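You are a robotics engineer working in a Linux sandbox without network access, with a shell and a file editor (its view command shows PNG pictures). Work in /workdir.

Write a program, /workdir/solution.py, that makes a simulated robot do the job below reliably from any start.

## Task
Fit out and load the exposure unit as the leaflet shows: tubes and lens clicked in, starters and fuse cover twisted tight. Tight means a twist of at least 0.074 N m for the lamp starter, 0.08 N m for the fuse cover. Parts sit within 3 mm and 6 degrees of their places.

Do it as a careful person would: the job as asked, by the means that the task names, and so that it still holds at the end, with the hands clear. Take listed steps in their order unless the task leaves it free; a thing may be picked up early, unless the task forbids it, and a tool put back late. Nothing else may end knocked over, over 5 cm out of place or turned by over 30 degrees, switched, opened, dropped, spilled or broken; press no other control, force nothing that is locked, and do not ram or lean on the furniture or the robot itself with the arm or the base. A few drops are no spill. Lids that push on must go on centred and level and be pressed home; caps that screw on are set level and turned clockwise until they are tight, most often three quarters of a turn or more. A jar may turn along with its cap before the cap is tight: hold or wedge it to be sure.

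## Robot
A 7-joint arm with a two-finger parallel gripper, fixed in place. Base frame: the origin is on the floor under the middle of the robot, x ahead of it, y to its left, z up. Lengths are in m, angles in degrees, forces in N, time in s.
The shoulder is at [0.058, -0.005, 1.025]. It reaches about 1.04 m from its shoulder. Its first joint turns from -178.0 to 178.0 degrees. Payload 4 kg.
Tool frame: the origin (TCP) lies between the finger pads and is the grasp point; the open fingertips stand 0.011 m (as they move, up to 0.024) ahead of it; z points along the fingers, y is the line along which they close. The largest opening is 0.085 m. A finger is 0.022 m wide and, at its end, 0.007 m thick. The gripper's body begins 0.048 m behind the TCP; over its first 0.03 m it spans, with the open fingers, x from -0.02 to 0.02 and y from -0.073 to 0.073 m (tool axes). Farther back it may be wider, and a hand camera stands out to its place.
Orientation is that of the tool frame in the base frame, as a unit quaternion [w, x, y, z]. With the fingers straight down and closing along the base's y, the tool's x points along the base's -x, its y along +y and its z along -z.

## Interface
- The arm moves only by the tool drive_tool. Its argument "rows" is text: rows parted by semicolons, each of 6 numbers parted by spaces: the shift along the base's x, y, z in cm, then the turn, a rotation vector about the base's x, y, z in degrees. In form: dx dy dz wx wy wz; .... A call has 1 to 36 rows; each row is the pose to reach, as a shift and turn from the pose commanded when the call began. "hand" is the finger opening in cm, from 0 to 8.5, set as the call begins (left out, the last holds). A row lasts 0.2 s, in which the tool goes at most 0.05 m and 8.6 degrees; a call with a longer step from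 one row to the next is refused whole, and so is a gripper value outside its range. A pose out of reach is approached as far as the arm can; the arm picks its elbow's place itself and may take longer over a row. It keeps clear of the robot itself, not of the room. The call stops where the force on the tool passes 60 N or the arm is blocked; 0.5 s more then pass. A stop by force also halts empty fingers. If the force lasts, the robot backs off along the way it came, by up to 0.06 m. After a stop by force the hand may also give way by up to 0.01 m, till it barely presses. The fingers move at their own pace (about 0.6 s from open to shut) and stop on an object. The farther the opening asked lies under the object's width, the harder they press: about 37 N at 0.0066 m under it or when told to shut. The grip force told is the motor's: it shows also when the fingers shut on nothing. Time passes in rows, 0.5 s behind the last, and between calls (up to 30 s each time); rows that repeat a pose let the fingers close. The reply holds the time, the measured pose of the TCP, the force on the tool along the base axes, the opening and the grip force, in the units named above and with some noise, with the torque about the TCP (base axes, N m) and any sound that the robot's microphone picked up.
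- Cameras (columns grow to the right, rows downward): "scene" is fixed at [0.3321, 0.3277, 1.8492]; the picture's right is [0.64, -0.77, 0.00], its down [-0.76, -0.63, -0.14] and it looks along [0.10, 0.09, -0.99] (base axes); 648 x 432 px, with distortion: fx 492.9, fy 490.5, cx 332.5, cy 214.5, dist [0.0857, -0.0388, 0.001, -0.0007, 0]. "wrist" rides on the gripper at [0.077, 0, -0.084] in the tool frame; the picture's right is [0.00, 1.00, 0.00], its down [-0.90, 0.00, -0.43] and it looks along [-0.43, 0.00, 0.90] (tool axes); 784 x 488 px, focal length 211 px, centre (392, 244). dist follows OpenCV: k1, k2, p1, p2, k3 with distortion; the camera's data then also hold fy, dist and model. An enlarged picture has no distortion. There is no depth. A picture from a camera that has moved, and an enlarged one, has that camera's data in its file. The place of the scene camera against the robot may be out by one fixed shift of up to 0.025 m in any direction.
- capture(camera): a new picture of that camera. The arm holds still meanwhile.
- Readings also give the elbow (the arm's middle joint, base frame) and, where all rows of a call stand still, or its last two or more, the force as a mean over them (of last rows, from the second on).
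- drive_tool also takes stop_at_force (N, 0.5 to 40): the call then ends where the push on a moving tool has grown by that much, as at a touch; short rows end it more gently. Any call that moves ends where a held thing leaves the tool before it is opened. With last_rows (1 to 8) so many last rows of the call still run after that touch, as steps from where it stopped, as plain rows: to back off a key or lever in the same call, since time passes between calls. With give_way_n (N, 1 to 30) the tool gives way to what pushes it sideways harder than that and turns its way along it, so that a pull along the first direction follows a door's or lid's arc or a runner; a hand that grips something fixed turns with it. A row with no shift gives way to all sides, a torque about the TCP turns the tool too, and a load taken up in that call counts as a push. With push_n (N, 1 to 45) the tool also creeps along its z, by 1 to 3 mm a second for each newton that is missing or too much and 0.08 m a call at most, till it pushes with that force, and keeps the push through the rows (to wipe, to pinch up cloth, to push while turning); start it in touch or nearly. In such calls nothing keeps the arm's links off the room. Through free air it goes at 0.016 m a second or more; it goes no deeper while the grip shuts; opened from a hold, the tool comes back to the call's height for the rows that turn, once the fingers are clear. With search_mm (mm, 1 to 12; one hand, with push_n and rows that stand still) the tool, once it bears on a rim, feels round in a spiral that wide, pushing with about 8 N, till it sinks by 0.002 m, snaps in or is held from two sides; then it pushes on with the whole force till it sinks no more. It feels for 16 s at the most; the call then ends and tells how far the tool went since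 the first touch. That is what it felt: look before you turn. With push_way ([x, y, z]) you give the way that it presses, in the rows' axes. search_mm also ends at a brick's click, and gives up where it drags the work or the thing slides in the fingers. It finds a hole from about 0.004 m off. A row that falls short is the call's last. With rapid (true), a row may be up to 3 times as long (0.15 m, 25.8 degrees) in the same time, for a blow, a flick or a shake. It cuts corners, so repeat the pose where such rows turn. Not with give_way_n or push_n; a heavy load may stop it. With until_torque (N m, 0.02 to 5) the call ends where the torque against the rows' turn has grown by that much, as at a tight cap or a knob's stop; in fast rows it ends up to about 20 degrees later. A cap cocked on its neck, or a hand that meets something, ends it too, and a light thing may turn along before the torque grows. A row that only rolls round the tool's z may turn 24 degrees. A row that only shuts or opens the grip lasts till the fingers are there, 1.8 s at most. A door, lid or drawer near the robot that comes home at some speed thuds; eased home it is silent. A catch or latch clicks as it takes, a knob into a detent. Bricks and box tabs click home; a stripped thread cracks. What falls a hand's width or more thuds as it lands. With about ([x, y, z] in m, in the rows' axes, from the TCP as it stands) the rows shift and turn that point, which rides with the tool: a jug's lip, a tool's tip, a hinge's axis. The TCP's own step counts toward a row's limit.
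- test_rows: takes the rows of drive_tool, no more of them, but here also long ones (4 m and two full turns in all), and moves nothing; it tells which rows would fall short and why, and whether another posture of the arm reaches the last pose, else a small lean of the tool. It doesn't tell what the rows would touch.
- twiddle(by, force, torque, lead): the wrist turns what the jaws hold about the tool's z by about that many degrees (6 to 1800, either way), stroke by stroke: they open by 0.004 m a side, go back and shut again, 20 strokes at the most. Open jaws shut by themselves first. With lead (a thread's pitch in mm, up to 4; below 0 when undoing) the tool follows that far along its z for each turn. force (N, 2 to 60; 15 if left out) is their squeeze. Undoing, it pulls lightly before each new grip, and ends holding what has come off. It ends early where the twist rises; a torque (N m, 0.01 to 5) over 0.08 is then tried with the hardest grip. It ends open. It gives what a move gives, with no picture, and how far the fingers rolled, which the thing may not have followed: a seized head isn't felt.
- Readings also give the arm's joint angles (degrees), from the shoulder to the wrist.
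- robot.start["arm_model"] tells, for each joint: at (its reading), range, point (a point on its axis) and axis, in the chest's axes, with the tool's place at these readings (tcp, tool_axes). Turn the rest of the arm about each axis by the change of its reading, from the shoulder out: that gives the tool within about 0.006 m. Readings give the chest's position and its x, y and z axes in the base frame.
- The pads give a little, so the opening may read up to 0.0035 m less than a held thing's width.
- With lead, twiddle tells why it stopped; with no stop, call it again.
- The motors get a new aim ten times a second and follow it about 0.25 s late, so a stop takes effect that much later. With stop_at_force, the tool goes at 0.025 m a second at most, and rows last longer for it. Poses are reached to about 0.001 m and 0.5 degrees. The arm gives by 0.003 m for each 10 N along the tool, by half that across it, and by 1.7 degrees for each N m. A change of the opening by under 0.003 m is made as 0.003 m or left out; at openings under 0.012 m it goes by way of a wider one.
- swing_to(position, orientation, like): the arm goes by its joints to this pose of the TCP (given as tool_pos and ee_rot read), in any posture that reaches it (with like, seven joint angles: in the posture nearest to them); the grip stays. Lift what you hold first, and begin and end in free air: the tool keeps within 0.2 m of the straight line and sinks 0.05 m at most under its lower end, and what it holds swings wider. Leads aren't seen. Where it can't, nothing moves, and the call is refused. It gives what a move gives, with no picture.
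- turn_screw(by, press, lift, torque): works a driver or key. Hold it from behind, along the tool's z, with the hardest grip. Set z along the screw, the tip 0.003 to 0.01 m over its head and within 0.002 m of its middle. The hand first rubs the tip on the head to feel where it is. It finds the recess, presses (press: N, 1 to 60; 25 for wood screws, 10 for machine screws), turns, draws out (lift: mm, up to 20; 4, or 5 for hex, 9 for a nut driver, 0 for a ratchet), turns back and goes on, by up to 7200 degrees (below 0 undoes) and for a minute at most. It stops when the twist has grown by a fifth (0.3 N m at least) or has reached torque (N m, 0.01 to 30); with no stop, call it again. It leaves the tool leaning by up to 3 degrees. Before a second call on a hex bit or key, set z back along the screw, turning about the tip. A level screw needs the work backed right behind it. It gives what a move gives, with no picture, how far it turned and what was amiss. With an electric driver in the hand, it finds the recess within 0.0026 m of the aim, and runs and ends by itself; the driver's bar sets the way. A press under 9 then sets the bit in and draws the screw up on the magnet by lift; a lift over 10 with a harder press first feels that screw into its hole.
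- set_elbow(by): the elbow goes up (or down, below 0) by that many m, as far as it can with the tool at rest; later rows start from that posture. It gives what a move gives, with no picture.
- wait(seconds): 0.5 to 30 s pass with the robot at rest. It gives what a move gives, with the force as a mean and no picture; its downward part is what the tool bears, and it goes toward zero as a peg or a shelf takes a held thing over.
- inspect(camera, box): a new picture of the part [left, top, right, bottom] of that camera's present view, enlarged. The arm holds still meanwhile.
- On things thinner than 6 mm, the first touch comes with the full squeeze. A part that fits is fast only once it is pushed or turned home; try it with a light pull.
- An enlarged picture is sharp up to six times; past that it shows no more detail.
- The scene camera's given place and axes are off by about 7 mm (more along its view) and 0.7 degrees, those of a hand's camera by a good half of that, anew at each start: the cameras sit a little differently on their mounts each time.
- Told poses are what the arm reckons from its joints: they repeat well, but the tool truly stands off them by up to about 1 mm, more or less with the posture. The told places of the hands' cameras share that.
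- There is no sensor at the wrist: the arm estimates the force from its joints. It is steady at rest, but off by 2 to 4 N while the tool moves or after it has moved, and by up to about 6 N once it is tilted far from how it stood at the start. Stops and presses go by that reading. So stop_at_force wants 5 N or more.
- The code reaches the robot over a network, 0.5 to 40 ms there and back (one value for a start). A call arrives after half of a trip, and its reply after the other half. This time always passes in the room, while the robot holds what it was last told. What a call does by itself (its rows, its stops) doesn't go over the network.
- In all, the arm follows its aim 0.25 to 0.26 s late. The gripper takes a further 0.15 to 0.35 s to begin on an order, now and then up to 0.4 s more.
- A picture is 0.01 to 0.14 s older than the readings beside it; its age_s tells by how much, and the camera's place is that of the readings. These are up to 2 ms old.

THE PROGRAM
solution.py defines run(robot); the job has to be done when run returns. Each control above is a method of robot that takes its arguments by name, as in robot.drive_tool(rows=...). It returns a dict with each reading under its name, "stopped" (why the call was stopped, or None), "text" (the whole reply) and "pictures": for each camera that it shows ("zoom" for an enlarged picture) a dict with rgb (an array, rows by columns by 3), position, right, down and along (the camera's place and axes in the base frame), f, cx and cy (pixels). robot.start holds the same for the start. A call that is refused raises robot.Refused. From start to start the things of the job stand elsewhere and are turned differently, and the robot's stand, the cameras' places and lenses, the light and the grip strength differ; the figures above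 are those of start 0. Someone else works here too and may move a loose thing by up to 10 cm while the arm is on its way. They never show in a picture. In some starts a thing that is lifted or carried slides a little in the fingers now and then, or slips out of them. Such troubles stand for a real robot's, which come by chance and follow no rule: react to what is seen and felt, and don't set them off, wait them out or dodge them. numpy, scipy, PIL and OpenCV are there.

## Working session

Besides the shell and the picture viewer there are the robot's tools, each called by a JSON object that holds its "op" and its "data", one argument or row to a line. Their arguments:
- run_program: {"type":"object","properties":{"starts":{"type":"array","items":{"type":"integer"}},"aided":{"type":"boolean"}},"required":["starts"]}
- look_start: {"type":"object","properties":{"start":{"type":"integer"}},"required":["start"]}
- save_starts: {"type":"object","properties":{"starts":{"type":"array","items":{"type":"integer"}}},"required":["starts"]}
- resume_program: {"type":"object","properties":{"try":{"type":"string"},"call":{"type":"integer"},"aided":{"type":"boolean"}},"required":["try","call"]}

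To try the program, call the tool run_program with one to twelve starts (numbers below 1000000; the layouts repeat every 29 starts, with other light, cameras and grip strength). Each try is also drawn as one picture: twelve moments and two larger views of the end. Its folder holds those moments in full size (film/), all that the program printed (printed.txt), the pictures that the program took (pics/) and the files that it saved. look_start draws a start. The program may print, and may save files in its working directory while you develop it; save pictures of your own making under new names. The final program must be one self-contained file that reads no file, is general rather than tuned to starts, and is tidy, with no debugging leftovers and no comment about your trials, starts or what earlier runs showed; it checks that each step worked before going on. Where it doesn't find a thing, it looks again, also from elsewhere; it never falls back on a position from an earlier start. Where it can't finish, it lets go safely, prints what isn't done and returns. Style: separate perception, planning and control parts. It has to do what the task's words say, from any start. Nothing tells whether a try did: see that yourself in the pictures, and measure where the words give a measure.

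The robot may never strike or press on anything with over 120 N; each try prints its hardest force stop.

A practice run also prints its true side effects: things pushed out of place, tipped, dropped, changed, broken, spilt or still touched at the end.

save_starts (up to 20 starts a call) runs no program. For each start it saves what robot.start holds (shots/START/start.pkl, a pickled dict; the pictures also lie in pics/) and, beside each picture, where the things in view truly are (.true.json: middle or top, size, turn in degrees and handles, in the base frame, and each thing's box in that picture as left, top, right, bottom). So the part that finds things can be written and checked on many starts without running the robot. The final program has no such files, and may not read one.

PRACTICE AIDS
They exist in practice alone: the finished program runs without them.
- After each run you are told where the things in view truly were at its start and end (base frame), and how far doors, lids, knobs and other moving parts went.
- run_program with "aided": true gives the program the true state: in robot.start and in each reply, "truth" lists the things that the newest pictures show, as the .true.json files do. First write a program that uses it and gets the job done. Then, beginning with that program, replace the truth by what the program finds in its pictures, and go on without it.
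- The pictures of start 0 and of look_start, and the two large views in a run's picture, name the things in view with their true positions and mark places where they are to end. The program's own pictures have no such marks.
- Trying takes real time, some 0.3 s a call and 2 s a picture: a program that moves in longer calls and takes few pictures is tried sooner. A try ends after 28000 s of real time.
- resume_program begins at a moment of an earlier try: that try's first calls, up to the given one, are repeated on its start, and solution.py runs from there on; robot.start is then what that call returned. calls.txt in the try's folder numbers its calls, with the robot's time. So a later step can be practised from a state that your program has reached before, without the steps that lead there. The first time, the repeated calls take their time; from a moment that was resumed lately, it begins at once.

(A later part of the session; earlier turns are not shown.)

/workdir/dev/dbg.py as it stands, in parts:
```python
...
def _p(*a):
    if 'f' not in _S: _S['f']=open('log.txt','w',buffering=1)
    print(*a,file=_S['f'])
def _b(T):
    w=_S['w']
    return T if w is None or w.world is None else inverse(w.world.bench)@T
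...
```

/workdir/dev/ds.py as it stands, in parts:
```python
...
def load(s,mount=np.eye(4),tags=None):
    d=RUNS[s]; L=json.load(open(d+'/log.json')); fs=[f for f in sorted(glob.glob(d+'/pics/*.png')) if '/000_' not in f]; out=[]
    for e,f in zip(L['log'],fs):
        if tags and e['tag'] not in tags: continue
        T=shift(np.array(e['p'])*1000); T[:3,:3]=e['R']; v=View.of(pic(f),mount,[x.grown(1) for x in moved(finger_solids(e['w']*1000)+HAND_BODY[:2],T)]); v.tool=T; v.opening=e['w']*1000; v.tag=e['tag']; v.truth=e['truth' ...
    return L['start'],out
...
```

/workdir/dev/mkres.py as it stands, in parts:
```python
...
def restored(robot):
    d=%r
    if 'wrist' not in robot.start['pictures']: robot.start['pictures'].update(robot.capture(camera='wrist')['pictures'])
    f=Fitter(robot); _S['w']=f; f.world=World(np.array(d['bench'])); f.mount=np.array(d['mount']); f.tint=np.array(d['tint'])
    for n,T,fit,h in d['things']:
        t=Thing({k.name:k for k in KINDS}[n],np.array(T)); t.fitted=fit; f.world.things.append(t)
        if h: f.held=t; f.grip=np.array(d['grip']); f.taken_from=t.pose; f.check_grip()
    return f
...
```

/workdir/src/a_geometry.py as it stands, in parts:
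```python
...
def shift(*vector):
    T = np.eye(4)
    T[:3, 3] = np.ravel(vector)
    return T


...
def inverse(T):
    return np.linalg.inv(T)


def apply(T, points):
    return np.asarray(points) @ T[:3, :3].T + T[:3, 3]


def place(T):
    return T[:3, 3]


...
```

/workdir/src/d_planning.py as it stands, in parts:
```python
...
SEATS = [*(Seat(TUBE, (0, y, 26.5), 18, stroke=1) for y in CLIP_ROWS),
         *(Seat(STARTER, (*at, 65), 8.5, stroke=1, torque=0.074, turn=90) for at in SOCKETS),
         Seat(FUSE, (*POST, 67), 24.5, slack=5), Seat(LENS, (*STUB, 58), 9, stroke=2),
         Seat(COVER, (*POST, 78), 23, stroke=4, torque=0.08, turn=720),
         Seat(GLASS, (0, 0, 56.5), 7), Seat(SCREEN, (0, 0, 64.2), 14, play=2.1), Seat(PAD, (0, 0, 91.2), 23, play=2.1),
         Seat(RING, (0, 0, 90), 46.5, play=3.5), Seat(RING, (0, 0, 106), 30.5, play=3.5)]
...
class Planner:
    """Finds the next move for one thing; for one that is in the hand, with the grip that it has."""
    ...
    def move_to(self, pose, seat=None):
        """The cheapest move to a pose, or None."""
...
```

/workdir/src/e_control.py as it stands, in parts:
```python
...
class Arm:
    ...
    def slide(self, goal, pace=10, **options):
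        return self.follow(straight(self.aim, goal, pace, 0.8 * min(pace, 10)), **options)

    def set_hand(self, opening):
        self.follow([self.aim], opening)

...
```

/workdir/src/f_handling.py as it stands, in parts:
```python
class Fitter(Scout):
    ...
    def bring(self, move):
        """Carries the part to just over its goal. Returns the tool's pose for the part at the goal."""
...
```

```bash
cd /workdir; W=200 dev/L 021_start16 466 501; W=200 dev/L 021_start25 603 612;  W=200 dev/L 021_start25 650 665
```

```text
#466 t814 [70.8 -0.8 142.8] F [-0.8 0.2 -1.9] T [-0.08, -0.1, -0.18] w18.1 g37 [40 43 -6 71 4 66 -2]
#467 pic 136
* in hand [0.38 0.12 0.27 -0.21 0.26 0.28] 0.87 <screen [-0.2 0.5 116.5] ax 0.4/-0.3 s1.00 err [1.3 0.4 -2.] true tilt 1 yaw 90>
* seat [0. 0. 0.]
#468 t815 [70.4 -0.5 118.3] F [-1.5 0.7 -2.9] T [-0.35, -0.14, -0.06] w18.1 g37 [40 45 -6 72 4 63 -1]
#469 pic 137
* in hand [-0.17 0.1 0.2 -0.14 -0.02 -0.09] 0.85 <screen [-0.6 0. 92.] ax 0.2/0.1 s1.00 err [0.9 0. -1.6] true tilt 0 yaw 91>
* seat [0. 0. 0.]
#470 t816 [70.8 -0.7 108.3] F [-1. 0. -1.6] T [-0.23, -0.12, -0.16] w18.1 g37 [40 46 -6 73 4 62 -1]
#471 t819 [70.3 0. 91.1] F [-0.9 -1.5 -0.6] T [0.16, -0.22, 0.01] w18.1 g37 [40 47 -6 74 5 59 -1] stopped in row 9: FORCE; the commanded pose now lies on the row's line, as far along as the tool got
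#472 t820 [70.3 -0.1 91.] F [-0.6 -2.1 0.] T [0.27, -0.2, 0.04] w18.1 g37 [40 47 -6 74 5 59 -1] stopped in row 3: FORCE; the commanded pose now lies on the row's line, as far along as the tool got
* felt 0.30 [-0.03 0.83 0.29 0.09 -0.11 0.15]
#473 t821 [70.3 0. 91.] F [0.2 -1.8 -0.6] T [0.26, 0.01, 0.02] w27.2 g0 [40 47 -6 74 5 59 -1]
#474 t822 [70.4 -0.7 136.] F [-1.1 -0.4 -1.1] T [0.13, -0.11, -0.25] w27.2 g0 [40 44 -6 71 4 65 -1]
#475 pic 138
* confirm <screen [-0.4 0.7 64.] ax 0.1/0.1 s0.90 err [1.1 0.6 -1.5] true tilt 0 yaw 91> 0.37
* SEAT pressure pad 13
#476 t826 [17.8 -138.2 208.4] F [-2. 1.6 -3.8] T [-0.2, -0.35, -0.26] w85.3 g0 [67 16 3 111 28 46 -37]
#477 pic 139
#478 t828 [81.1 -138.9 209.8] F [-1.3 -1.6 -2.2] T [0.16, -0.1, -0.08] w85.3 g0 [4 18 -28 110 -18 43 27]
#479 pic 140
* unit checked [-0.79 -0.52 0.18] 0.81 1
#480 t832 [397. -217.8 168.] F [-1. 0.5 -4.2] T [0.1, -0.33, -0.16] w85.3 g0 [-19 22 -13 114 -24 25 26]
#481 pic 141
#482 t834 [517.4 -213.8 197.4] F [-2.9 -1.6 -1.6] T [0.15, -0.29, -0.35] w85.3 g0 [-27 49 -20 56 -9 82 13]
#483 pic 142
#484 t837 [425.8 -115.9 190.6] F [-2.1 -0.6 -1.4] T [0.13, -0.35, 0.08] w85.3 g0 [10 45 -4 60 15 79 -18]
#485 pic 143
* examined <pad [516.8 -135.5 33.1] ax 5.6/33.4 s0.71 err [-0.4 -1.4 -3.] true tilt 8 yaw -147> <pad [517.9 -135.1 34.7] ax 7.7/33.4 s0.90 err [0.8 -0.9 -1.4] true tilt 8 yaw -147> <pad [517.9 -135.1 
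* move pressure pad cost 0.0 tilt 0->7 goal [0. 0. 91.] seat grip [1.4 2.3 29.8] q7 -40->62
#486 t841 [519.6 -136. 109.7] F [-1.8 0.3 -0.1] T [0.04, -0.18, -0.15] w37.9 g0 [-2 53 0 56 0 70 -40]
#487 pic 144
* stand-off [-0.21 0.39 -0.2 -0.01 -0.02 -0.09] 0.97
#488 t842 [518.5 -135.3 101.2] F [-1.9 -2.1 0.8] T [0.26, -0.35, -0.08] w37.9 g0 [-2 54 0 57 0 69 -40]
#489 t845 [518.8 -135.3 64.2] F [-0.9 0.2 -0.9] T [0.12, -0.09, -0.03] w37.9 g0 [-2 56 0 59 0 64 -40]
#490 t846 [518.9 -135.3 64.4] F [-0.5 0.1 -0.4] T [0.04, 0.0, -0.02] w11.6 g37 [-2 56 0 59 0 64 -40]
#491 t853 [2.5 -1.4 182.5] F [-1.4 -1.1 -2.3] T [0.11, -0.23, -0.14] w11.6 g37 [27 44 -39 72 21 67 41]
#492 pic 145
* in hand [-0.14 0.07 -0.04 -0.24 -0.37 0.64] 0.75 <pad [0.3 -0.2 152.7] ax 0.5/-0.9 s1.00 err [0.9 1. -1.8] true tilt 0 yaw -1>
* seat [0. 0. 0.]
#493 t856 [2.7 -1.6 157.8] F [-2.3 -0.3 -2.] T [0.02, -0.28, -0.11] w11.6 g37 [26 46 -40 75 23 63 41]
#494 pic 146
* in hand [-1.02 0.21 0.35 -0.17 4.48 -0.77] 0.71 <pad [1.3 -0.6 127.6] ax 4.5/0.5 s1.00 err [2.6 -0.1 -2.] true tilt 0 yaw 0>
* seat [0. 0. 0.]
#495 t857 [-0.7 0. 148.5] F [-2.3 -1.2 -0.9] T [0.13, -0.41, 0.05] w11.6 g37 [30 47 -37 71 25 68 38]
#496 t860 [0.4 0.1 121.3] F [-2. -0.8 -0.6] T [0.05, -0.31, 0.03] w11.6 g36 [30 49 -36 74 26 63 37] stopped in row 13: FORCE; the commanded pose now lies on the row's line, as far along as the tool go
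#497 t862 [-0.2 0. 121.3] F [-0.6 -1.4 -2.1] T [0.22, -0.14, 0.0] w11.6 g38 [30 49 -36 74 26 63 37] stopped in row 3: FORCE; the commanded pose now lies on the row's line, as far along as the tool got
* felt -0.18 [0.09 -0.4 -0.18 -0. -0.23 -0.21]
#498 t863 [-0.2 0.1 121.3] F [-0.8 -2. -2.1] T [0.32, -0.09, 0.01] w22.8 g0 [30 49 -36 73 26 64 37]
#499 t864 [2.3 -1.2 166.6] F [-2.8 -1.3 -2.2] T [0.25, -0.41, -0.15] w22.8 g0 [30 46 -37 70 24 70 39]
#500 pic 147
* confirm <pad [-1.3 0.7 91.4] ax 0.0/-0.1 s0.86 err [0.8 0.5 -1.1] true tilt 0 yaw 0> 0.69
* SEAT ring weight 14
#501 t869 [-290. -260.8 127.4] F [-3.1 -0.1 -1.] T [-0.06, -0.33, -0.29] w85.3 g0 [71 29 -29 109 25 36 -22]
#603 pic 178
* in hand [-0.02 0.05 0.02 -0.1 -0.04 0.33] 0.76 <pad [0.3 -0.6 153.1] ax 0.3/-0.6 s1.00 err [-0.5 -1.1 -0.5] true tilt 0 yaw 90>
* seat [0. 0. 0.]
#604 t1059 [0.7 -2.7 157.7] F [-2.2 -2.1 -1.2] T [0.4, -0.32, -0.05] w11.5 g38 [42 44 -15 68 11 61 3]
#605 pic 179
* in hand [-0.05 0.38 0.4 -0.14 2.22 -1.12] 0.72 <pad [0.5 -0.2 127.4] ax 2.0/1.0 s1.00 err [0.4 -0.1 -1.2] true tilt 0 yaw 90>
* seat [0. 0. 0.]
#606 t1061 [-0.2 -2. 148.4] F [-1.3 -1.1 -0.2] T [0.21, -0.21, 0.08] w11.5 g38 [42 47 -15 65 11 64 3]
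#607 t1064 [0.5 -2. 121.4] F [-0.4 -0.6 0.] T [0.14, -0.22, 0.11] w11.5 g38 [42 48 -14 68 11 60 2] stopped in row 13: FORCE; the commanded pose now lies on the row's line, as far along as the tool got
#608 t1066 [0.5 -1.6 121.4] F [-0.4 -1.1 -0.2] T [0.11, -0.19, 0.06] w11.5 g38 [42 48 -14 67 11 60 2] stopped in row 4: FORCE; the commanded pose now lies on the row's line, as far along as the tool g
* felt -0.13 [0.19 -0.39 -0.13 -0.22 -0.19 0.05]
#609 t1067 [0.6 -1.5 121.4] F [-0.8 -0.8 0.1] T [0.11, -0.23, 0.08] w22.7 g0 [42 48 -15 67 11 61 3]
#610 t1068 [1.2 -6.6 166.1] F [-1.9 -0.7 -0.7] T [0.12, -0.43, -0.06] w22.7 g0 [42 45 -15 64 10 66 3]
#611 pic 180
* confirm <pad [0. 0.4 91.4] ax 0.4/-0.4 s0.79 err [-0.8 -0.2 -0.2] true tilt 0 yaw 89> 0.30
* SEAT ring weight 14
#612 t1073 [-310.7 -260.8 132.3] F [-0.9 -0.4 0.9] T [0.21, -0.19, -0.1] w85.1 g0 [75 32 -22 99 18 40 -16]
#650 t1137 [4.5 0.9 194.4] F [-0.9 -0.5 -2.9] T [0.22, -0.1, 0.03] w51.8 g38 [43 53 3 44 -18 89 -70]
#651 pic 195
* in hand [0.44 0.35 0.31 0.01 -0.4 -0.07] 0.99 <weight [0.6 -0.5 175.3] ax [0.01 0. 1.] s1.00 err [0. -0.7 0.6] true tilt 0 yaw -135>
* unit [0.35 -3.67 0.06] 0.64
* seat [2.31 -2.26 -0.]
#652 t1138 [4.3 4.1 169.7] F [0. -0.5 -2.3] T [0.16, -0.06, -0.01] w51.8 g38 [43 54 4 46 -18 86 -69]
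#653 pic 196
* in hand [-0.21 0.01 -0.15 -0.1 -0.05 -0.05] 1.00 <weight [0.5 2.6 150.8] ax [-0. 0. 1.] s1.00 err [-0.8 -0.7 1.1] true tilt 0 yaw -135>
* seat [1.76 -2. -0.]
#654 t1140 [3.1 3.8 158.8] F [-0.4 0.1 -3.] T [0.05, -0.04, 0.06] w51.8 g38 [43 54 4 48 -18 84 -69]
#655 t1141 [3.4 3.8 154.1] F [-0.1 -0.3 -2.9] T [0.08, -0.07, -0.05] w51.8 g37 [43 54 4 48 -18 83 -68] stopped in row 4: FORCE; the commanded pose now lies on the row's line, as far along as the tool 
#656 t1142 [3.7 4.1 152.4] F [0. -0.3 -3.1] T [0.05, -0.01, -0.02] w51.8 g38 [43 54 3 48 -18 83 -68] stopped in row 3: FORCE; the commanded pose now lies on the row's line, as far along as the tool go
#657 t1144 [3.8 3.8 137.9] F [-0.9 0.1 -3.3] T [0.01, -0.13, 0.0] w51.8 g38 [43 54 3 50 -18 80 -68] stopped in row 8: FORCE; the commanded pose now lies on the row's line, as far along as the tool got
#658 t1145 [4. 4.1 136.9] F [-1.4 -1.8 -2.2] T [0.24, -0.24, -0.05] w51.8 g38 [43 55 3 50 -17 80 -68] stopped in row 3: FORCE; the commanded pose now lies on the row's line, as far along as the tool g
* felt 11.95 [0.55 0.16 11.95 -0.2 -0.14 0.2]
#659 t1148 [3. 3.6 126.] F [-0.6 0.1 0.4] T [-0.05, -0.06, 0.11] w51.8 g38 [43 55 3 52 -18 79 -67] the tool went since the first touch: [-0.0009, 0.0002, -0.01] stopped in row 1: it sank and bears aga
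#660 t1149 [3.2 3.3 126.1] F [-0.7 0. -2.3] T [-0.03, -0.08, 0.1] w51.8 g38 [43 55 3 52 -18 79 -67] stopped in row 3: FORCE; the commanded pose now lies on the row's line, as far along as the tool got
* searched 1.15
#661 t1150 [3.2 3.4 126.3] F [-0.4 0.1 -1.] T [-0.01, -0.06, 0.11] w61.4 g0 [43 55 3 52 -18 79 -67]
#662 t1152 [14.5 6.7 169.7] F [-0.4 -1.4 -0.2] T [0.3, -0.08, -0.15] w61.4 g0 [42 54 3 46 -17 86 -68]
#663 pic 197
* confirm <weight [-1.6 1.7 106.5] ax [0.01 0.01 1.] s0.79 err [-0.8 -1. -0.1] true tilt 0 yaw -135> 0.67
#664 t1154 [15. 6.7 279.3] F [-0.4 -0.3 -0.6] T [0.05, -0.04, -0.06] w61.4 g0 [42 54 3 25 -18 106 -74]
```

```bash
cd /workdir; cat dev/mkres.py; cat dev/xr.py | tail -30 | cut -c1-200; cat tmp/ed.py; cat dev/v.py; cat dev/build.py
```

```text
"""mkres.py run call body.py -> dev/xr.py : restores the state of the last picture before the call"""
import sys,pickle,numpy as np
S=pickle.load(open('/workdir/runs/%s/shots.pkl'%sys.argv[1],'rb')); c=int(sys.argv[2])
e=[e for e in S if e['call']<=c][-1]
L=lambda a:None if a is None else np.array(a).tolist()
d=dict(bench=L(e['bench']),mount=L(e['mount']),tint=L(e['tint']),grip=L(e['grip']),things=[(n,L(T),bool(f),bool(h)) for n,T,f,h in e['things']])
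open('/workdir/dev/xr.py','w').write('''
def restored(robot):
    d=%r
    if 'wrist' not in robot.start['pictures']: robot.start['pictures'].update(robot.capture(camera='wrist')['pictures'])
    f=Fitter(robot); _S['w']=f; f.world=World(np.array(d['bench'])); f.mount=np.array(d['mount']); f.tint=np.array(d['tint'])
    for n,T,fit,h in d['things']:
        t=Thing({k.name:k for k in KINDS}[n],np.array(T)); t.fitted=fit; f.world.things.append(t)
        if h: f.held=t; f.grip=np.array(d['grip']); f.taken_from=t.pose; f.check_grip()
    return f
'''%d+open(sys.argv[3]).read())

def restored(robot):
    d={'bench': [[0.7031601513446024, 0.7110314873001375, 0.00016008994058702217, 534.8269896815885], [-0.7110314872818937, 0.7031600649621321, 0.00038358329959425956, 549.8306536940418], [0.000160170
    if 'wrist' not in robot.start['pictures']: robot.start['pictures'].update(robot.capture(camera='wrist')['pictures'])
    f=Fitter(robot); _S['w']=f; f.world=World(np.array(d['bench'])); f.mount=np.array(d['mount']); f.tint=np.array(d['tint'])
    for n,T,fit,h in d['things']:
        t=Thing({k.name:k for k in KINDS}[n],np.array(T)); t.fitted=fit; f.world.things.append(t)
        if h: f.held=t; f.grip=np.array(d['grip']); f.taken_from=t.pose; f.check_grip()
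    return f
def experiment(robot):
    f=restored(robot); t=f.held; seat=SEATS[9]
    f.press_gripped(seat); f.release(); f.examine(t); NOTE('holds',seat.holds(f.world.bench,t.pose))
    f.press_down(t); t.fitted=f.confirm(t,seat); NOTE(t.fitted,f.arm.clicked)
    for seat in SEATS[10:]:
        NOTE('SEAT'); f.fill(seat)
    f.withdraw()
def sub(path,*pairs):
    s=open('/workdir/'+path).read()
    for a,b in zip(pairs[::2],pairs[1::2]):
        assert s.count(a)==1,(s.count(a),a)
        s=s.replace(a,b)
    open('/workdir/'+path,'w').write(s)
def between(path,a,b,new):
    """replace from the start of a up to (not including) b; b=None: to the end"""
    s=open('/workdir/'+path).read(); assert s.count(a)==1,(s.count(a),a); i=s.index(a); j=len(s) if b is None else s.index(b,i+1)
    open('/workdir/'+path,'w').write(s[:i]+new+s[j:])
"""v.py run size cols pic[:kindword] ... : pictures with the believed poses drawn"""
from ds import *
V=shots(sys.argv[1]); size=int(sys.argv[2]); K={k.name:k for k in KINDS}; ims=[]
calls=[e['call'] for e in V.log]
for a in sys.argv[4:]:
    c,*w=a.split(':'); v=V[calls.index(int(c))]; e=v.e
    items=[(K[n].shape,T) for n,T,f,h in e['things'] if w and w[0] in n]+([(UNIT,e['bench'])] if w and w[0]=='unit' else [])
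    ims.append(draw(v,items,size/784,0.8,label=a))
sheet(ims,int(sys.argv[3]))
"""build.py [final | experiment.py]"""
import sys,glob
src=''.join(open(f).read() for f in sorted(glob.glob('/workdir/src/*.py')))
if sys.argv[1:]==['final']: src=''.join(l for l in src.splitlines(True) if '#DBG' not in l)
else:
    src+=open('/workdir/dev/dbg.py').read()
    for f in sys.argv[1:]: src+='\n'+open(f).read()
compile(src,'solution.py','exec'); open('/workdir/solution.py','w').write(src)
```

```bash
cd /workdir/dev; python v.py 021_start16 520 2 492:pad 494:pad 500:pad 475:screen; echo done
```

```text
done
```

View /workdir/tmp/m.png

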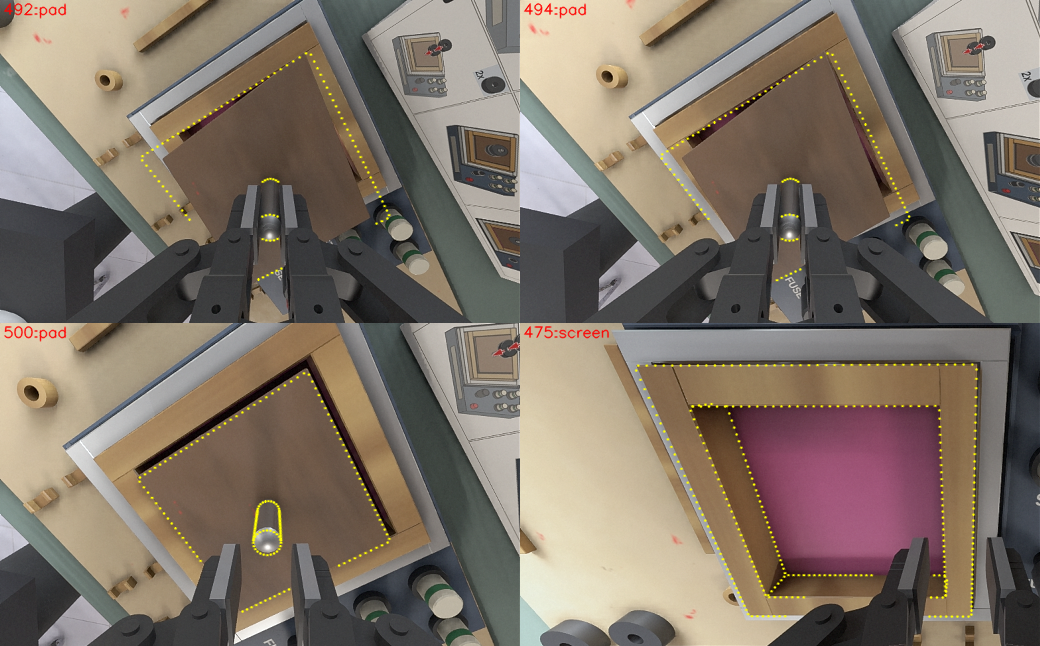

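```bash
cd /workdir; cat > tmp/b1.py <<'E'
def spy(f,tag=''):
    r=f.robot.capture(camera='wrist'); B=f.world.bench
    out=[]
    for t in r['truth']:
        if t['name'] in('coated screen','pressure pad','glass top'):
            out.append((t['name'][-6:],apply(inverse(B),np.array(t['centre'])*1000).round(1).tolist(),t['yaw'],t['tilt'],t.get('size')))
    _p('* SPY',tag,place(_b(f.arm.tool)).round(1),out)
def experiment(robot):
    f=restored(robot); t=f.held; seat=SEATS[13]; arm=f.arm
    move=Planner(f.world,t,f.grip).move_to(f.world.bench@seat.pose,seat)
    tool=f.bring(move); spy(f,'brought')
    for h in (22,18,14,10,6,3,1,0,-1):
        arm.slide(shift(Z*h)@tool,3); spy(f,h)
    arm.slide(tool,3)
    arm.set_hand(23); spy(f,'open')
    arm.slide(arm.aim@shift(-45*Z)); spy(f,'up')
E
python dev/mkres.py 021_start16 492 tmp/b1.py && python dev/build.py dev/xr.py; grep -n "^49[0-3]" runs/021_start16/calls.txt | cut -c1-100
```

```text
490:490 846.5 s drive_tool
491:491 853.2 s drive_tool
492:492 853.3 s inspect
493:493 855.5 s drive_tool
```

{"op": "resume_program", "data": {
  "try": "021_start16",
  "call": 492,
  "aided": true
}}

```text
start 16: the program ran to its end; ended at 871 s after 30 calls; force stops 0; side effects: none; picture: runs/022_start16/film.png
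truly, at the start (base frame, m): ring weight middle [0.104, 0.517, 0.76], turned 66.0 degrees; ring weight middle [0.035, 0.566, 0.76], turned 0.0 degrees; cartridge fuse middle [0.113, 0.686, 0.771], turned -114.0 degrees; glass top middle [0.257, 0.632, 0.768], turned -45.0 degrees; coated screen middle [0.687, 0.227, 0.765], turned -45.0 degrees; pressure pad middle [0.696, -0.019, 0.787], turned 168.0 degrees; lamp tube middle [0.305, 0.369, 0.764], turned -45.0 degrees; lamp tube middle [0.425, 0.249, 0.764], turned -45.0 degrees; lamp tube middle [0.272, 0.336, 0.764], turned -45.0 degrees; lamp tube middle [0.392, 0.215, 0.764], turned -45.0 degrees; lamp starter middle [0.503, 0.149, 0.763], turned 49.0 degrees; lamp starter middle [0.561, 0.14, 0.769], turned -45.0 degrees; lamp starter middle [0.515, 0.106, 0.763], turned 8.0 degrees; lamp starter middle [0.424, 0.115, 0.75], turned -136.0 degrees; fuse cover middle [0.194, 0.427, 0.767], turned -45.0 degrees; pilot lens middle [0.146, 0.472, 0.762], turned 125.0 degrees
truly, at the end (base frame, m): ring weight middle [0.104, 0.517, 0.76], turned 66.0 degrees; ring weight middle [0.035, 0.566, 0.76], turned 0.0 degrees; glass top middle [0.428, 0.445, 0.808], turned -45.0 degrees; coated screen middle [0.429, 0.445, 0.816], turned 45.0 degrees; pressure pad middle [0.428, 0.443, 0.843], turned -45.0 degrees; lamp starter middle [0.538, 0.369, 0.817], turned -70.0 degrees; lamp starter middle [0.609, 0.368, 0.817], turned -56.0 degrees; lamp starter middle [0.573, 0.333, 0.817], turned -20.0 degrees; lamp starter middle [0.574, 0.404, 0.817], turned -64.0 degrees; fuse cover middle [0.489, 0.312, 0.83], turned -137.0 degrees; pilot lens middle [0.505, 0.26, 0.81], turned 137.0 degrees; lamp case middle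 [0.464, 0.408, 0.788], turned -45.0 degrees; lamp board middle [0.432, 0.376, 0.753], turned -45.0 degrees; exposure leaflet middle [0.721, 0.527, 0.873], turned -38.0 degrees
fitted 13 calls 18 pics 2 cpu 2 |
```

```bash
cd /workdir; W=260 dev/L 022_start16; python - <<'E'
import json,glob
for t in json.load(open(glob.glob('shots/16/pics/*scene*.true.json')[0] if glob.glob('shots/16/pics/*scene*.true.json') else glob.glob('shots/16/*scene*.true.json')[0])):
    if t['name'] in('coated screen','pressure pad','glass top','lamp case'): print(t)
E
```

```text
#0 t853 [429.9 440.5 933.2] F [-1.3 -1.1 -2.5] T [0.1, -0.2, -0.13] w11.6 g37 [27 44 -39 72 21 67 41] 1.63 times; it has an f, cx and cy of its own
#1 t855 [2.5 -1.4 182.9] F [-0.7 -1.3 -2.5] T [0.11, -0.04, -0.1] w11.6 g37 [27 44 -39 72 21 67 41]
#2 pic 0
* in hand [-0.08 0.08 -0.02 -0.28 -0.3 0.86] 0.75 <pad [0.3 -0.2 153.1] ax 0.5/-0.7 s1.00 err [1.6 0.2 -1.4] true tilt 0 yaw 0>
* seat [0. 0. 0.]
#3 t857 [2.7 -1.4 157.9] F [-0.3 0. -1.5] T [0.05, 0.01, -0.12] w11.6 g37 [26 46 -40 75 23 63 41]
#4 pic 1
* in hand [0.18 0.55 0.01 -1.71 0.68 -0.61] 0.71 <pad [0.4 0.5 128.2] ax 2.0/0.8 s1.00 err [1.7 0.9 -1.4] true tilt 0 yaw 1>
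* seat [0. 0. 0.]
#5 t858 [2.6 -0.7 148.4] F [-2. -1.4 -1.8] T [0.14, -0.23, -0.13] w11.6 g36 [26 48 -39 73 23 65 41]
* SPY brought [2.6 -0.7 148.4] [('ss top', [-2.1, 0.3, 57.5], -45.0, 0, [0.194, 0.194, 0.017]), ('screen', [-1.4, 1.0, 65.5], 45.0, 0, [0.16, 0.16, 0.026]), ('re pad', [-1.3, -0.5, 120.5], -45.0, 2, [0.118, 0.118, 0.074])]
#6 t860 [1.7 -0.6 142.8] F [-2.2 -1.5 -0.9] T [0.16, -0.26, -0.03] w11.6 g37 [26 48 -39 73 23 64 41]
* SPY 22 [1.7 -0.6 142.8] [('ss top', [-2.1, 0.3, 57.5], -45.0, 0, [0.194, 0.194, 0.017]), ('screen', [-1.4, 1.0, 65.5], 45.0, 0, [0.16, 0.16, 0.026]), ('re pad', [-1.3, -0.5, 114.5], -45.0, 2, [0.118, 0.118, 0.074])]
#7 t860 [2.8 -1.1 138.8] F [-2.5 -2.1 -0.9] T [0.27, -0.33, 0.04] w11.6 g36 [26 48 -39 74 23 64 41]
* SPY 18 [2.8 -1.1 138.8] [('ss top', [-2.1, 0.3, 57.5], -45.0, 0, [0.194, 0.194, 0.017]), ('screen', [-1.4, 1.0, 65.5], 45.0, 0, [0.16, 0.16, 0.026]), ('re pad', [-0.6, -1.2, 110.5], -45.0, 2, [0.118, 0.118, 0.074])]
#8 t861 [2.8 -1. 135.5] F [-1.6 -1.7 -1.9] T [0.22, -0.18, 0.08] w11.6 g37 [26 48 -39 74 23 64 41]
* SPY 14 [2.8 -1. 135.5] [('ss top', [-2.1, 0.3, 57.5], -45.0, 0, [0.194, 0.194, 0.017]), ('screen', [-1.4, 1.0, 65.5], 45.0, 0, [0.16, 0.16, 0.026]), ('re pad', [-1.3, -0.5, 107.5], -45.0, 2, [0.118, 0.118, 0.074])]
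#9 t862 [2.6 -0.6 130.7] F [-0.6 -1.4 -2.9] T [0.25, -0.04, 0.04] w11.6 g37 [26 49 -39 74 23 63 41]
* SPY 10 [2.6 -0.6 130.7] [('ss top', [-2.1, 0.3, 57.5], -45.0, 0, [0.194, 0.194, 0.017]), ('screen', [-1.4, 1.0, 65.5], 45.0, 0, [0.16, 0.16, 0.026]), ('re pad', [-1.3, -0.5, 102.5], -45.0, 2, [0.118, 0.118, 0.074])]
#10 t863 [2.4 -0.5 127.2] F [-2.4 -0.5 -2.4] T [0.03, -0.31, -0.08] w11.6 g37 [26 49 -38 74 24 62 41]
* SPY 6 [2.4 -0.5 127.2] [('ss top', [-2.1, 0.3, 57.5], -45.0, 0, [0.194, 0.194, 0.017]), ('screen', [-1.4, 1.0, 65.5], 45.0, 0, [0.16, 0.16, 0.026]), ('re pad', [-1.3, -0.4, 98.5], -45.0, 2, [0.118, 0.118, 0.074])]
#11 t864 [2.4 -0.8 123.8] F [-2.5 -1.1 -2.2] T [0.15, -0.38, -0.11] w11.6 g37 [26 49 -38 75 24 62 41]
* SPY 3 [2.4 -0.8 123.8] [('ss top', [-2.1, 0.3, 57.5], -45.0, 0, [0.194, 0.194, 0.017]), ('screen', [-1.4, 1.0, 65.5], 45.0, 0, [0.16, 0.16, 0.026]), ('re pad', [-1.3, -0.4, 95.5], -45.0, 2, [0.118, 0.118, 0.074])]
#12 t865 [2.4 -0.9 122.9] F [-2.4 -0.8 -0.8] T [0.08, -0.39, -0.09] w11.6 g37 [27 49 -38 75 24 62 41]
* SPY 1 [2.4 -0.9 122.9] [('ss top', [-2.1, 0.3, 57.5], -45.0, 0, [0.194, 0.194, 0.017]), ('screen', [-1.4, 1.0, 65.5], 45.0, 0, [0.16, 0.16, 0.026]), ('re pad', [-1.3, -0.4, 94.5], -45.0, 2, [0.118, 0.118, 0.074])]
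#13 t866 [2.2 -0.9 122.7] F [-3.1 -1. 1.5] T [0.05, -0.47, -0.12] w11.6 g37 [27 49 -38 75 24 62 41]
* SPY 0 [2.2 -0.9 122.7] [('ss top', [-2.1, 0.3, 57.5], -45.0, 0, [0.194, 0.194, 0.017]), ('screen', [-1.4, 1.0, 65.5], 45.0, 0, [0.16, 0.16, 0.026]), ('re pad', [-1.3, -0.4, 94.5], -45.0, 2, [0.118, 0.118, 0.074])]
#14 t867 [2. -1. 122.5] F [-3.8 -1.5 3.1] T [0.01, -0.59, -0.14] w11.6 g37 [27 49 -38 75 24 61 40]
* SPY -1 [2. -1. 122.5] [('ss top', [-2.1, 0.3, 57.5], -45.0, 0, [0.194, 0.194, 0.017]), ('screen', [-1.4, 1.0, 65.5], 45.0, 0, [0.16, 0.16, 0.026]), ('re pad', [-1.3, -0.4, 94.5], -45.0, 2, [0.118, 0.118, 0.074])]
#15 t867 [2.2 -0.9 122.6] F [-2.9 -1.1 2.5] T [0.01, -0.55, -0.11] w11.6 g37 [27 49 -38 75 24 62 41]
#16 t869 [2.2 -1. 122.5] F [-3.1 -0.3 -0.7] T [-0.05, -0.47, -0.15] w22.8 g0 [27 49 -38 75 24 61 41]
* SPY open [2.2 -1. 122.5] [('ss top', [-2.1, 0.3, 57.5], -45.0, 0, [0.194, 0.194, 0.017]), ('screen', [-1.4, 1.0, 65.5], 45.0, 0, [0.16, 0.16, 0.026]), ('re pad', [-0.6, -1.1, 92.5], -44.0, 0, [0.118, 0.118, 0.074])]
#17 t870 [8.4 -2. 166.4] F [-2.2 -3.8 -2.1] T [0.58, -0.13, -0.06] w22.8 g0 [26 46 -40 72 22 68 42]
* SPY up [8.4 -2. 166.4] [('ss top', [-2.1, 0.3, 57.5], -45.0, 0, [0.194, 0.194, 0.017]), ('screen', [-1.4, 1.0, 65.5], 45.0, 0, [0.16, 0.16, 0.026]), ('re pad', [-0.6, -1.1, 92.5], -45.0, 0, [0.118, 0.118, 0.074])]Traceback (most recent call last):
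  File "<stdin>", line 3, in <module>
TypeError: string indices must be integers, not 'str'
```

```bash
cd /workdir; sed -n 1,328p src/c_perception.py
```

```text
# =====================================================================================
# Perception
# =====================================================================================

LIKELY, SURE = 0.45, 0.72


class View:
    """One picture and the camera that took it. fingers: the solids of the hand that may show in it."""

    def __init__(self, rgb, focal, centre, camera, fingers=(), tint=np.zeros(3)):
        self.rgb, self.f, self.centre = np.asarray(rgb, np.float32), focal, np.array(centre)
        self.camera, self.fingers, self.tint = camera, list(fingers), tint
        smooth = cv2.GaussianBlur(self.rgb, (0, 0), 0.8)
        level = cv2.GaussianBlur(self.rgb, (0, 0), 3) + 20
        self.slopes = [cv2.Sobel(smooth, -1, dx, 1 - dx, scale=1 / 8) / level for dx in (1, 0)]
        self.grain = max(float(np.median(length(self.slopes[0][::4, ::4]))), 0.004)

    @staticmethod
    def of(picture, mount=np.eye(4), fingers=(), tint=np.zeros(3)):
        rgb, focal, centre = picture['rgb'], picture['f'], (picture['cx'], picture['cy'])
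        if 'dist' in picture:
            lens = np.array([[focal, 0, centre[0]], [0, picture.get('fy', focal), centre[1]], [0, 0, 1]])
            plain = np.array([[focal, 0, centre[0]], [0, focal, centre[1]], [0, 0, 1]])
            rgb = cv2.undistort(np.ascontiguousarray(rgb), lens, np.array(picture['dist'], float), None, plain)
        told = frame(picture['right'], picture['down'], picture['along'], np.array(picture['position']) * 1000)
        return View(rgb, focal, centre, told @ mount, fingers, tint)

    def window(self, point, radius, pixel):
        """The neighbourhood of a point, resampled to pixels of the given size."""
        zoom, half = 1 / (pixel * self.scale(point)), int(radius / pixel)
        corner = self.project(point) * zoom - half
        source = cv2.GaussianBlur(self.rgb, (0, 0), max(0.4 / zoom, 0.3))
        rgb = cv2.warpAffine(source, np.c_[np.eye(2) * zoom, -corner], (2 * half + 1,) * 2, borderMode=cv2.BORDER_REPLICATE)
        return View(rgb, self.f * zoom, self.centre * zoom - corner, self.camera, self.fingers, self.tint)

    def colours(self, points):
        columns, rows = np.clip(np.rint(self.project(points)), 0, np.array(self.rgb.shape[1::-1]) - 1).astype(int).T
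        return self.rgb[rows, columns]

    @property
    def eye(self):
        return place(self.camera)

    def project(self, points):
        p = (points - self.eye) @ self.camera[:3, :3]
        return p[..., :2] * (self.f / np.maximum(p[..., 2:], 1)) + self.centre

    def scale(self, points):
        """Pixels per mm at the points."""
        return self.f / np.maximum((points - self.eye) @ self.camera[:3, 2], 1)

    def frames(self, points, border=3):
        pixels = self.project(points)
        return ((pixels > border) & (pixels < np.array(self.rgb.shape[1::-1]) - 1 - border)).all(-1)

    def shows(self, points, blockers=(), border=3):
        """Which of the points (one row each) are in the picture and not covered."""
        seen = self.frames(points, border)
        seen[seen] = ~hidden(self.eye, points[seen], self.fingers + list(blockers))
        return seen


def sample(image, pixels):
    """Image values at a two-dimensional array of pixel positions."""
    return cv2.remap(image, pixels.astype(np.float32), None, cv2.INTER_LINEAR, borderMode=cv2.BORDER_CONSTANT)


def hues(rgb):
    logs = np.log(rgb + 8)
    return np.stack([logs[..., 0] - logs[..., 1], logs[..., 2] - logs[..., 1], logs.mean(-1)], -1)


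def paintedness(rgb, tint):
    """For each paint, how much more a colour looks like it than like the bench."""
    miss = ((hues(rgb) - tint).astype(np.float32)[..., None, :] - PAINTS[:, :3]) / PAINTS[:, 3:]
    likeness = np.exp(-0.5 * (miss * miss).sum(-1))
    backdrop = likeness[..., [BLUE, PLY, BAIZE]]
    rival = backdrop.sum(-1, keepdims=True) + 0.05 + likeness
    rival[..., [BLUE, PLY, BAIZE]] -= backdrop
    return likeness / rival


def tint_of(views, bench):
    """The light's colour and the camera's gain, from the blue of the control panel."""
    points = apply(bench, grid(spaced(112, 200, 4), spaced(-98, 98, 4), [PANEL]))
    colours = np.vstack([view.colours(points)[view.shows(points)] for view in views])
    return np.median(hues(colours), 0) - PAINTS[BLUE, :3]


class Probe:
    """The picture's edges found across a shape's outline, within a reach."""

    def __init__(self, view, shape, pose, reach, blockers=()):
        points, tangents = shape.outline(pose, view.eye)
        seen = view.shows(points, blockers)
        self.view, self.points = view, points[seen]
        self.count = len(self.points)
        if not self.count:
            return
        pixels = view.project(self.points)
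        along = view.project(self.points + tangents[seen]) - pixels
        self.weight, along = np.minimum(length(along) / 8, 1), normed(along)
        across = along[:, ::-1] * [-1, 1]
        scale = view.scale(self.points)
        self.reach = np.clip(reach * np.median(scale), 2.5, 90)
        offsets = np.arange(-np.ceil(self.reach) - 2, np.ceil(self.reach) + 2.5)
        strip = pixels[:, None] + across[:, None] * offsets[:, None]
        gx, gy = (sum(sample(slope, strip + along[:, None] * k) for k in (-2, 0, 2)) / 3 for slope in view.slopes)
        strength = length(gx * across[:, None, :1] + gy * across[:, None, 1:])
        sideways = length(gx * along[:, None, :1] + gy * along[:, None, 1:])[:, 1:-1]
        before, here, after = strength[:, :-2], strength[:, 1:-1], strength[:, 2:]
        is_peak = (here >= before) & (here > after) & (here > 2.5 * view.grain) & (here > 1.8 * sideways)
        self.offsets = offsets[1:-1] + is_peak * 0.5 * (before - after) / np.minimum(before - 2 * here + after, -1e-6)
        self.peaks = is_peak * here / (here + 8 * view.grain)
        depthward = -((pixels - view.centre) * across).sum(1) / view.f
        self.slope = np.column_stack([across, depthward]) @ view.camera[:3, :3].T * scale[:, None]

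    def motion(self, about):
        """Pixels across the outline per mm and degree that the shape moves."""
        return np.hstack([self.slope, np.radians(np.cross(self.points - about, self.slope))])

    def match(self, expected, width):
        """The best edge near each expected offset, and the trust that it deserves."""
        miss = (self.offsets - expected[:, None]) / width
        best = (self.peaks * np.exp(-0.5 * miss ** 2)).argmax(1)
        rows = np.arange(self.count)
        return self.offsets[rows, best], self.peaks[rows, best] / (1 + 2 * miss[rows, best] ** 2) ** 2

    def tally(self, expected, width):
        """For each row of expected offsets, how much of the outline lies near an edge."""
        columns = self.peaks.shape[1]
        nearby = cv2.dilate(self.peaks.astype(np.float32), np.ones((1, 2 * int(width) + 1)))
        nearby = cv2.GaussianBlur(nearby, (0, 1), max(width / 2, 0.5)) * self.weight[:, None].astype(np.float32)
        index = np.clip(np.rint(expected + (columns - 1) / 2), 0, columns - 1).astype(np.int32)
        return nearby.ravel()[index + np.arange(self.count, dtype=np.int32) * columns].sum(1)


def search(shape, pose, views, steps, grain, blockers=()):
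    """The pose, out of small steps from the given one, whose outline best lies on edges. grain: their spacing."""
    reach = length(steps[:, :3]).max() + np.radians(length(steps[:, 3:]).max()) * shape.radius + grain
    score = np.zeros(len(steps))
    for view in views:
        probe = Probe(view, shape, pose, reach, blockers)
        if probe.count:
            expected = steps.astype(np.float32) @ probe.motion(place(pose)).T.astype(np.float32)
            score += probe.tally(expected, 0.5 * grain * np.median(view.scale(probe.points)))
    return stepped(pose, steps[score.argmax()])


def solve(probes, jacobians, stiffness, pull):
    """The parameter step that best lays the outlines on edges; the prior is stiffness @ step = pull."""
    step = np.zeros(stiffness.shape[1])
    for share in np.geomspace(1, 0.25, 10):
        A, b = stiffness.T @ stiffness, stiffness.T @ pull
        for probe, J in zip(probes, jacobians):
            offsets, trust = probe.match(J @ step, max(probe.reach * share, 1))
            weighted = J.T * (trust * probe.weight)
            A, b = A + weighted @ J, b + weighted @ offsets
        step = np.linalg.solve(A, b)
    return step


def refine(shape, pose, views, spread, reach, blockers=(), pivot=None):
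    """Fits a shape's pose to the edges in the views. spread: how far off it may be along and about the pivot's axes."""
    pivot, lever = shift(place(pose)) if pivot is None else pivot, np.eye(6)
    lever[:3, 3:] = np.radians(np.cross(np.eye(3), place(pivot) - place(pose))).T
    stiffness = np.kron(np.eye(2), pivot[:3, :3].T) @ lever / np.array(spread)[:, None]
    start = pose
    for each in (reach, reach / 2, min(reach / 4, 0.8)):
        probes = [p for p in (Probe(view, shape, pose, each, blockers) for view in views) if p.count]
        pose = stepped(pose, solve(probes, [p.motion(place(pose)) for p in probes], stiffness,
                                   stiffness @ step_between(pose, start)))
    return pose


def support(shape, pose, views, blockers=()):
    """The share of a shape's outline that lies on edges, and how many pixels of outline are seen."""
    found = total = 0
    for view in views:
        probe = Probe(view, shape, pose, 0.5, blockers)
        if probe.count:
            found += (probe.weight * np.minimum(2 * probe.match(np.zeros(probe.count), probe.reach)[1], 1)).sum()
            total += probe.weight.sum()
    return found / max(total, 1e-6), total * 8


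def locate_unit(bench, views, reach, blockers=()):
    """The bench's pose as the views have it, up to a reach from the given one."""
    for span, grain in ((reach, max(reach / 6, 1)), (2, 0.7)):
        across = spaced(-span, span, grain)
        steps = grid(across, across, across[::2], [0], [0], across[::2] / 4)
        bench = search(UNIT, bench, views, steps, grain, blockers)
    spread = 0.7 if len(views) == 1 else 0.01
    return refine(UNIT, bench, views, (3, 3, 3, spread, spread, 1), 1.5, blockers)


def track_unit(bench, views, blockers):
    """The unit's pose after it may have been nudged along the board."""
    fits = []
    for span in (0, 6, 25):
        across = spaced(-span, span, max(span / 8, 1))
        start = search(UNIT, bench, views, grid(across, across, [0], [0], [0], across / 3), max(span / 8, 1), blockers)
        found = refine(UNIT, start, views, (2, 2, 0.01, 0.001, 0.001, 0.7), 2 + span / 10, blockers)
        fits.append((support(UNIT, found, views, blockers)[0] - span / 500, found))
    return max(fits, key=lambda fit: fit[0])[1]


def adjust(bench, views, sightings):
    """Fits the bench's pose and the wrist camera's mount to each view's own sighting. Returns both."""
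    spread = np.r_[20, 20, 20, 0.01, 0.01, 5, 6, 6, 6, 1, 1, 1, np.tile([0.25] * 3 + [0.03] * 3, len(views))]
    probes = [Probe(view, UNIT, seen, 0.5) for view, seen in zip(views, sightings)]
    matches = [probe.match(np.zeros(probe.count), 1.5) for probe in probes]
    mount = np.eye(4)
    for _ in range(3):
        A, b = np.diag(spread ** -2), np.zeros(len(spread))
        b[6:12] = step_between(mount, np.eye(4)) / spread[6:12] ** 2
        for k, (view, seen, probe, (offsets, trust)) in enumerate(zip(views, sightings, probes, matches)):
            J = np.zeros((probe.count, len(spread)))
            J[:, :6] = probe.motion(place(seen))
            J[:, 6:12] = J[:, 12 + 6 * k:18 + 6 * k] = -probe.motion(view.eye) @ np.kron(np.eye(2), view.camera[:3, :3])
            expected = view.camera @ inverse(view.camera @ mount) @ bench
            weighted = J.T * (trust * probe.weight)
            A, b = A + weighted @ J, b + weighted @ (offsets - J[:, :6] @ step_between(seen, expected))
        step = np.linalg.solve(A, b)
        bench, mount = stepped(bench, step[:6]), stepped(mount, step[6:12])
    return bench, mount


def calibration(bench, views):
    """The bench's exact pose and the error of the wrist camera's mount, from views all round the unit."""
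    sightings = [locate_unit(bench, [view], 12) for view in views]
    for _ in range(2):
        supports = np.array([support(UNIT, seen, [view])[0] for seen, view in zip(sightings, views)])
        good = np.flatnonzero(supports > 0.8 * np.median(supports))
        bench, mount = adjust(bench, [views[k] for k in good], [sightings[k] for k in good])
        sightings = [locate_unit(view.camera @ inverse(view.camera @ mount) @ bench, [view], 2) for view in views]
    return bench, mount


def resemblance(shape, pose, views, blockers=()):
    """From 0 to 1, how well the views show the shape at this pose, by its edges and its paints."""
    painted, area = np.zeros(len(PAINTS)), np.zeros(len(PAINTS))
    for view in views:
        points, areas, paints = shape.skin(pose, view.eye)
        seen = view.shows(points, blockers)
        if seen.any():
            likeness = paintedness(view.colours(points[seen]), view.tint)[np.arange(seen.sum()), paints[seen]]
            painted += np.bincount(paints[seen], likeness * areas[seen], len(PAINTS))
            area += np.bincount(paints[seen], areas[seen], len(PAINTS))
    if area.sum() < 60:
        return 0.0
    weight = np.sqrt(area) * np.where(np.arange(len(PAINTS)) == METAL, 0.3, 1)
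    paint = weight @ (painted / np.maximum(area, 1e-6)) / weight.sum()
    return support(shape, pose, views, blockers)[0] * min(0.25 + paint * 1.25, 1)


def spill(kind, pose, views):
    """How much the surroundings of a supposed part have its paints too, as they do on a cloth or a label."""
    solids, likenesses = moved(kind.shape.solids, pose), [np.zeros(1)]
    halo = np.vstack([solid.grown(4).shell(kind.shape.radius / 4) for solid in solids])
    for view in views:
        beside = view.frames(halo) & ~hidden(view.eye, 2 * halo - view.eye, [solid.grown(1.5) for solid in solids])
        likenesses.append(paintedness(view.colours(halo[beside]), view.tint)[:, kind.keys].max(1))
    return np.concatenate(likenesses).mean()


def paint_map(kind, points, views, fixtures, known, beyond):
    """For each point, how much of the kind's key paints shows there, leaving out known things up to so far beyond it."""
    total, count = np.zeros(len(points)), np.zeros(len(points))
    for view in views:
        seen = np.flatnonzero(view.frames(points))
        likeness = paintedness(view.colours(points[seen]), view.tint)[:, kind.keys].sum(1)
        clear, painted = np.ones(len(seen), bool), points[seen[likeness > 0.1]]
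        clear[likeness > 0.1] = (view.shows(painted, fixtures)
                                 & ~hidden(view.eye, painted + beyond * normed(painted - view.eye), known))
        total[seen] += likeness * clear
        count[seen] += clear
    return total / np.maximum(count, 1)


def seeds(kind, bench, views, fixtures, others, region, anywhere):
    """Bench points near which the kind's key paints show, the likeliest first."""
    cell = 2 if kind.shape.radius < 25 else 4
    size = int((2 if kind.square else 1.4) * kind.radius / cell) | 1
    margin = kind.radius * (1 if kind.square else 4)
    xs, ys = (np.arange(low - margin, high + margin, cell) for low, high in region)
    floor = grid(xs, ys, [0.0])
    floor[:, 2] = ground(floor)
    points, scores = floor + Z * np.array(kind.levels)[:, None, None], []
    known = [solid.grown(2) for thing in others for solid in thing.solids]
    for layer in points:
        score = paint_map(kind, apply(bench, layer), views, fixtures, known, 0 if anywhere else 60)
        score = cv2.blur(np.float32(score * ((floor[:, 2] <= 0) | anywhere)).reshape(len(xs), -1), (size, size))
        score = (cv2.blur(score, (size // 5 | 1,) * 2) if kind.square
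                 else cv2.morphologyEx(score, cv2.MORPH_TOPHAT, np.ones((4 * size + 1,) * 2)))
        scores.append(score.ravel() * inside(region, floor))
    points, scores = points.reshape(-1, 3), np.ravel(scores)
    for _ in range(2 * kind.count + 10 + 15 * anywhere):
        best = scores.argmax()
        if scores[best] < 0.1:
            return
        yield points[best]
        scores[length(points[:, :2] - points[best, :2]) < max(kind.radius * 1.5, 14, kind.half * 0.5)] = 0


def evidence(window):
    """Per pixel: the likeness to each paint, then the edge strength in eight directions."""
    gx, gy = window.slopes
    edges = [length(gx * np.cos(a) + gy * np.sin(a)) for a in np.arange(8, dtype=np.float32) * np.pi / 8]
    edges = [np.maximum(a - b, 0) / (a + 0.06) for a, b in zip(edges, edges[4:] + edges[:4])]
    return np.dstack([paintedness(window.rgb, window.tint), cv2.dilate(np.dstack(edges), np.ones((2, 2)))])


def guesses(kind, bench, seed, views, blockers, askew, count=3):
    """The resting poses at a bench point that best fit the views."""
    pixel = float(np.clip(kind.shape.radius / 30, 0.6, 2))
    span = 66 if kind is TUBE else 14 + 0.4 * kind.radius
    offsets = grid(*[spaced(-span, span, min(2.5 * pixel, 3))] * 2, [0.0])
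    centre = apply(bench, seed)
    windows = [view.window(centre, kind.shape.radius + 1.2 * span + 12, pixel) for view in views]
    maps, ranked = [evidence(window) for window in windows], []
    for turn in resting_turns(kind, askew):
        near = offsets if kind.square else offsets[kind.shape.solids[0].distance(offsets @ turn[:3, :3]) < 9]
        spots, body = near + seed * [1, 1, 0], apply(turn, kind.shape.patches[:40, :3]) * [0.8, 0.8, 1]
        lowest = apply(turn, kind.shape.edges[:, :3])[:, 2].min()
        spots[:, 2] = (ground(spots[:, None] + body) - body[:, 2]).max(1) + body[:, 2].min() - lowest + kind.perch
        pose, score, weight = bench @ shift(seed) @ turn, np.zeros(len(spots)), 1e-6
```

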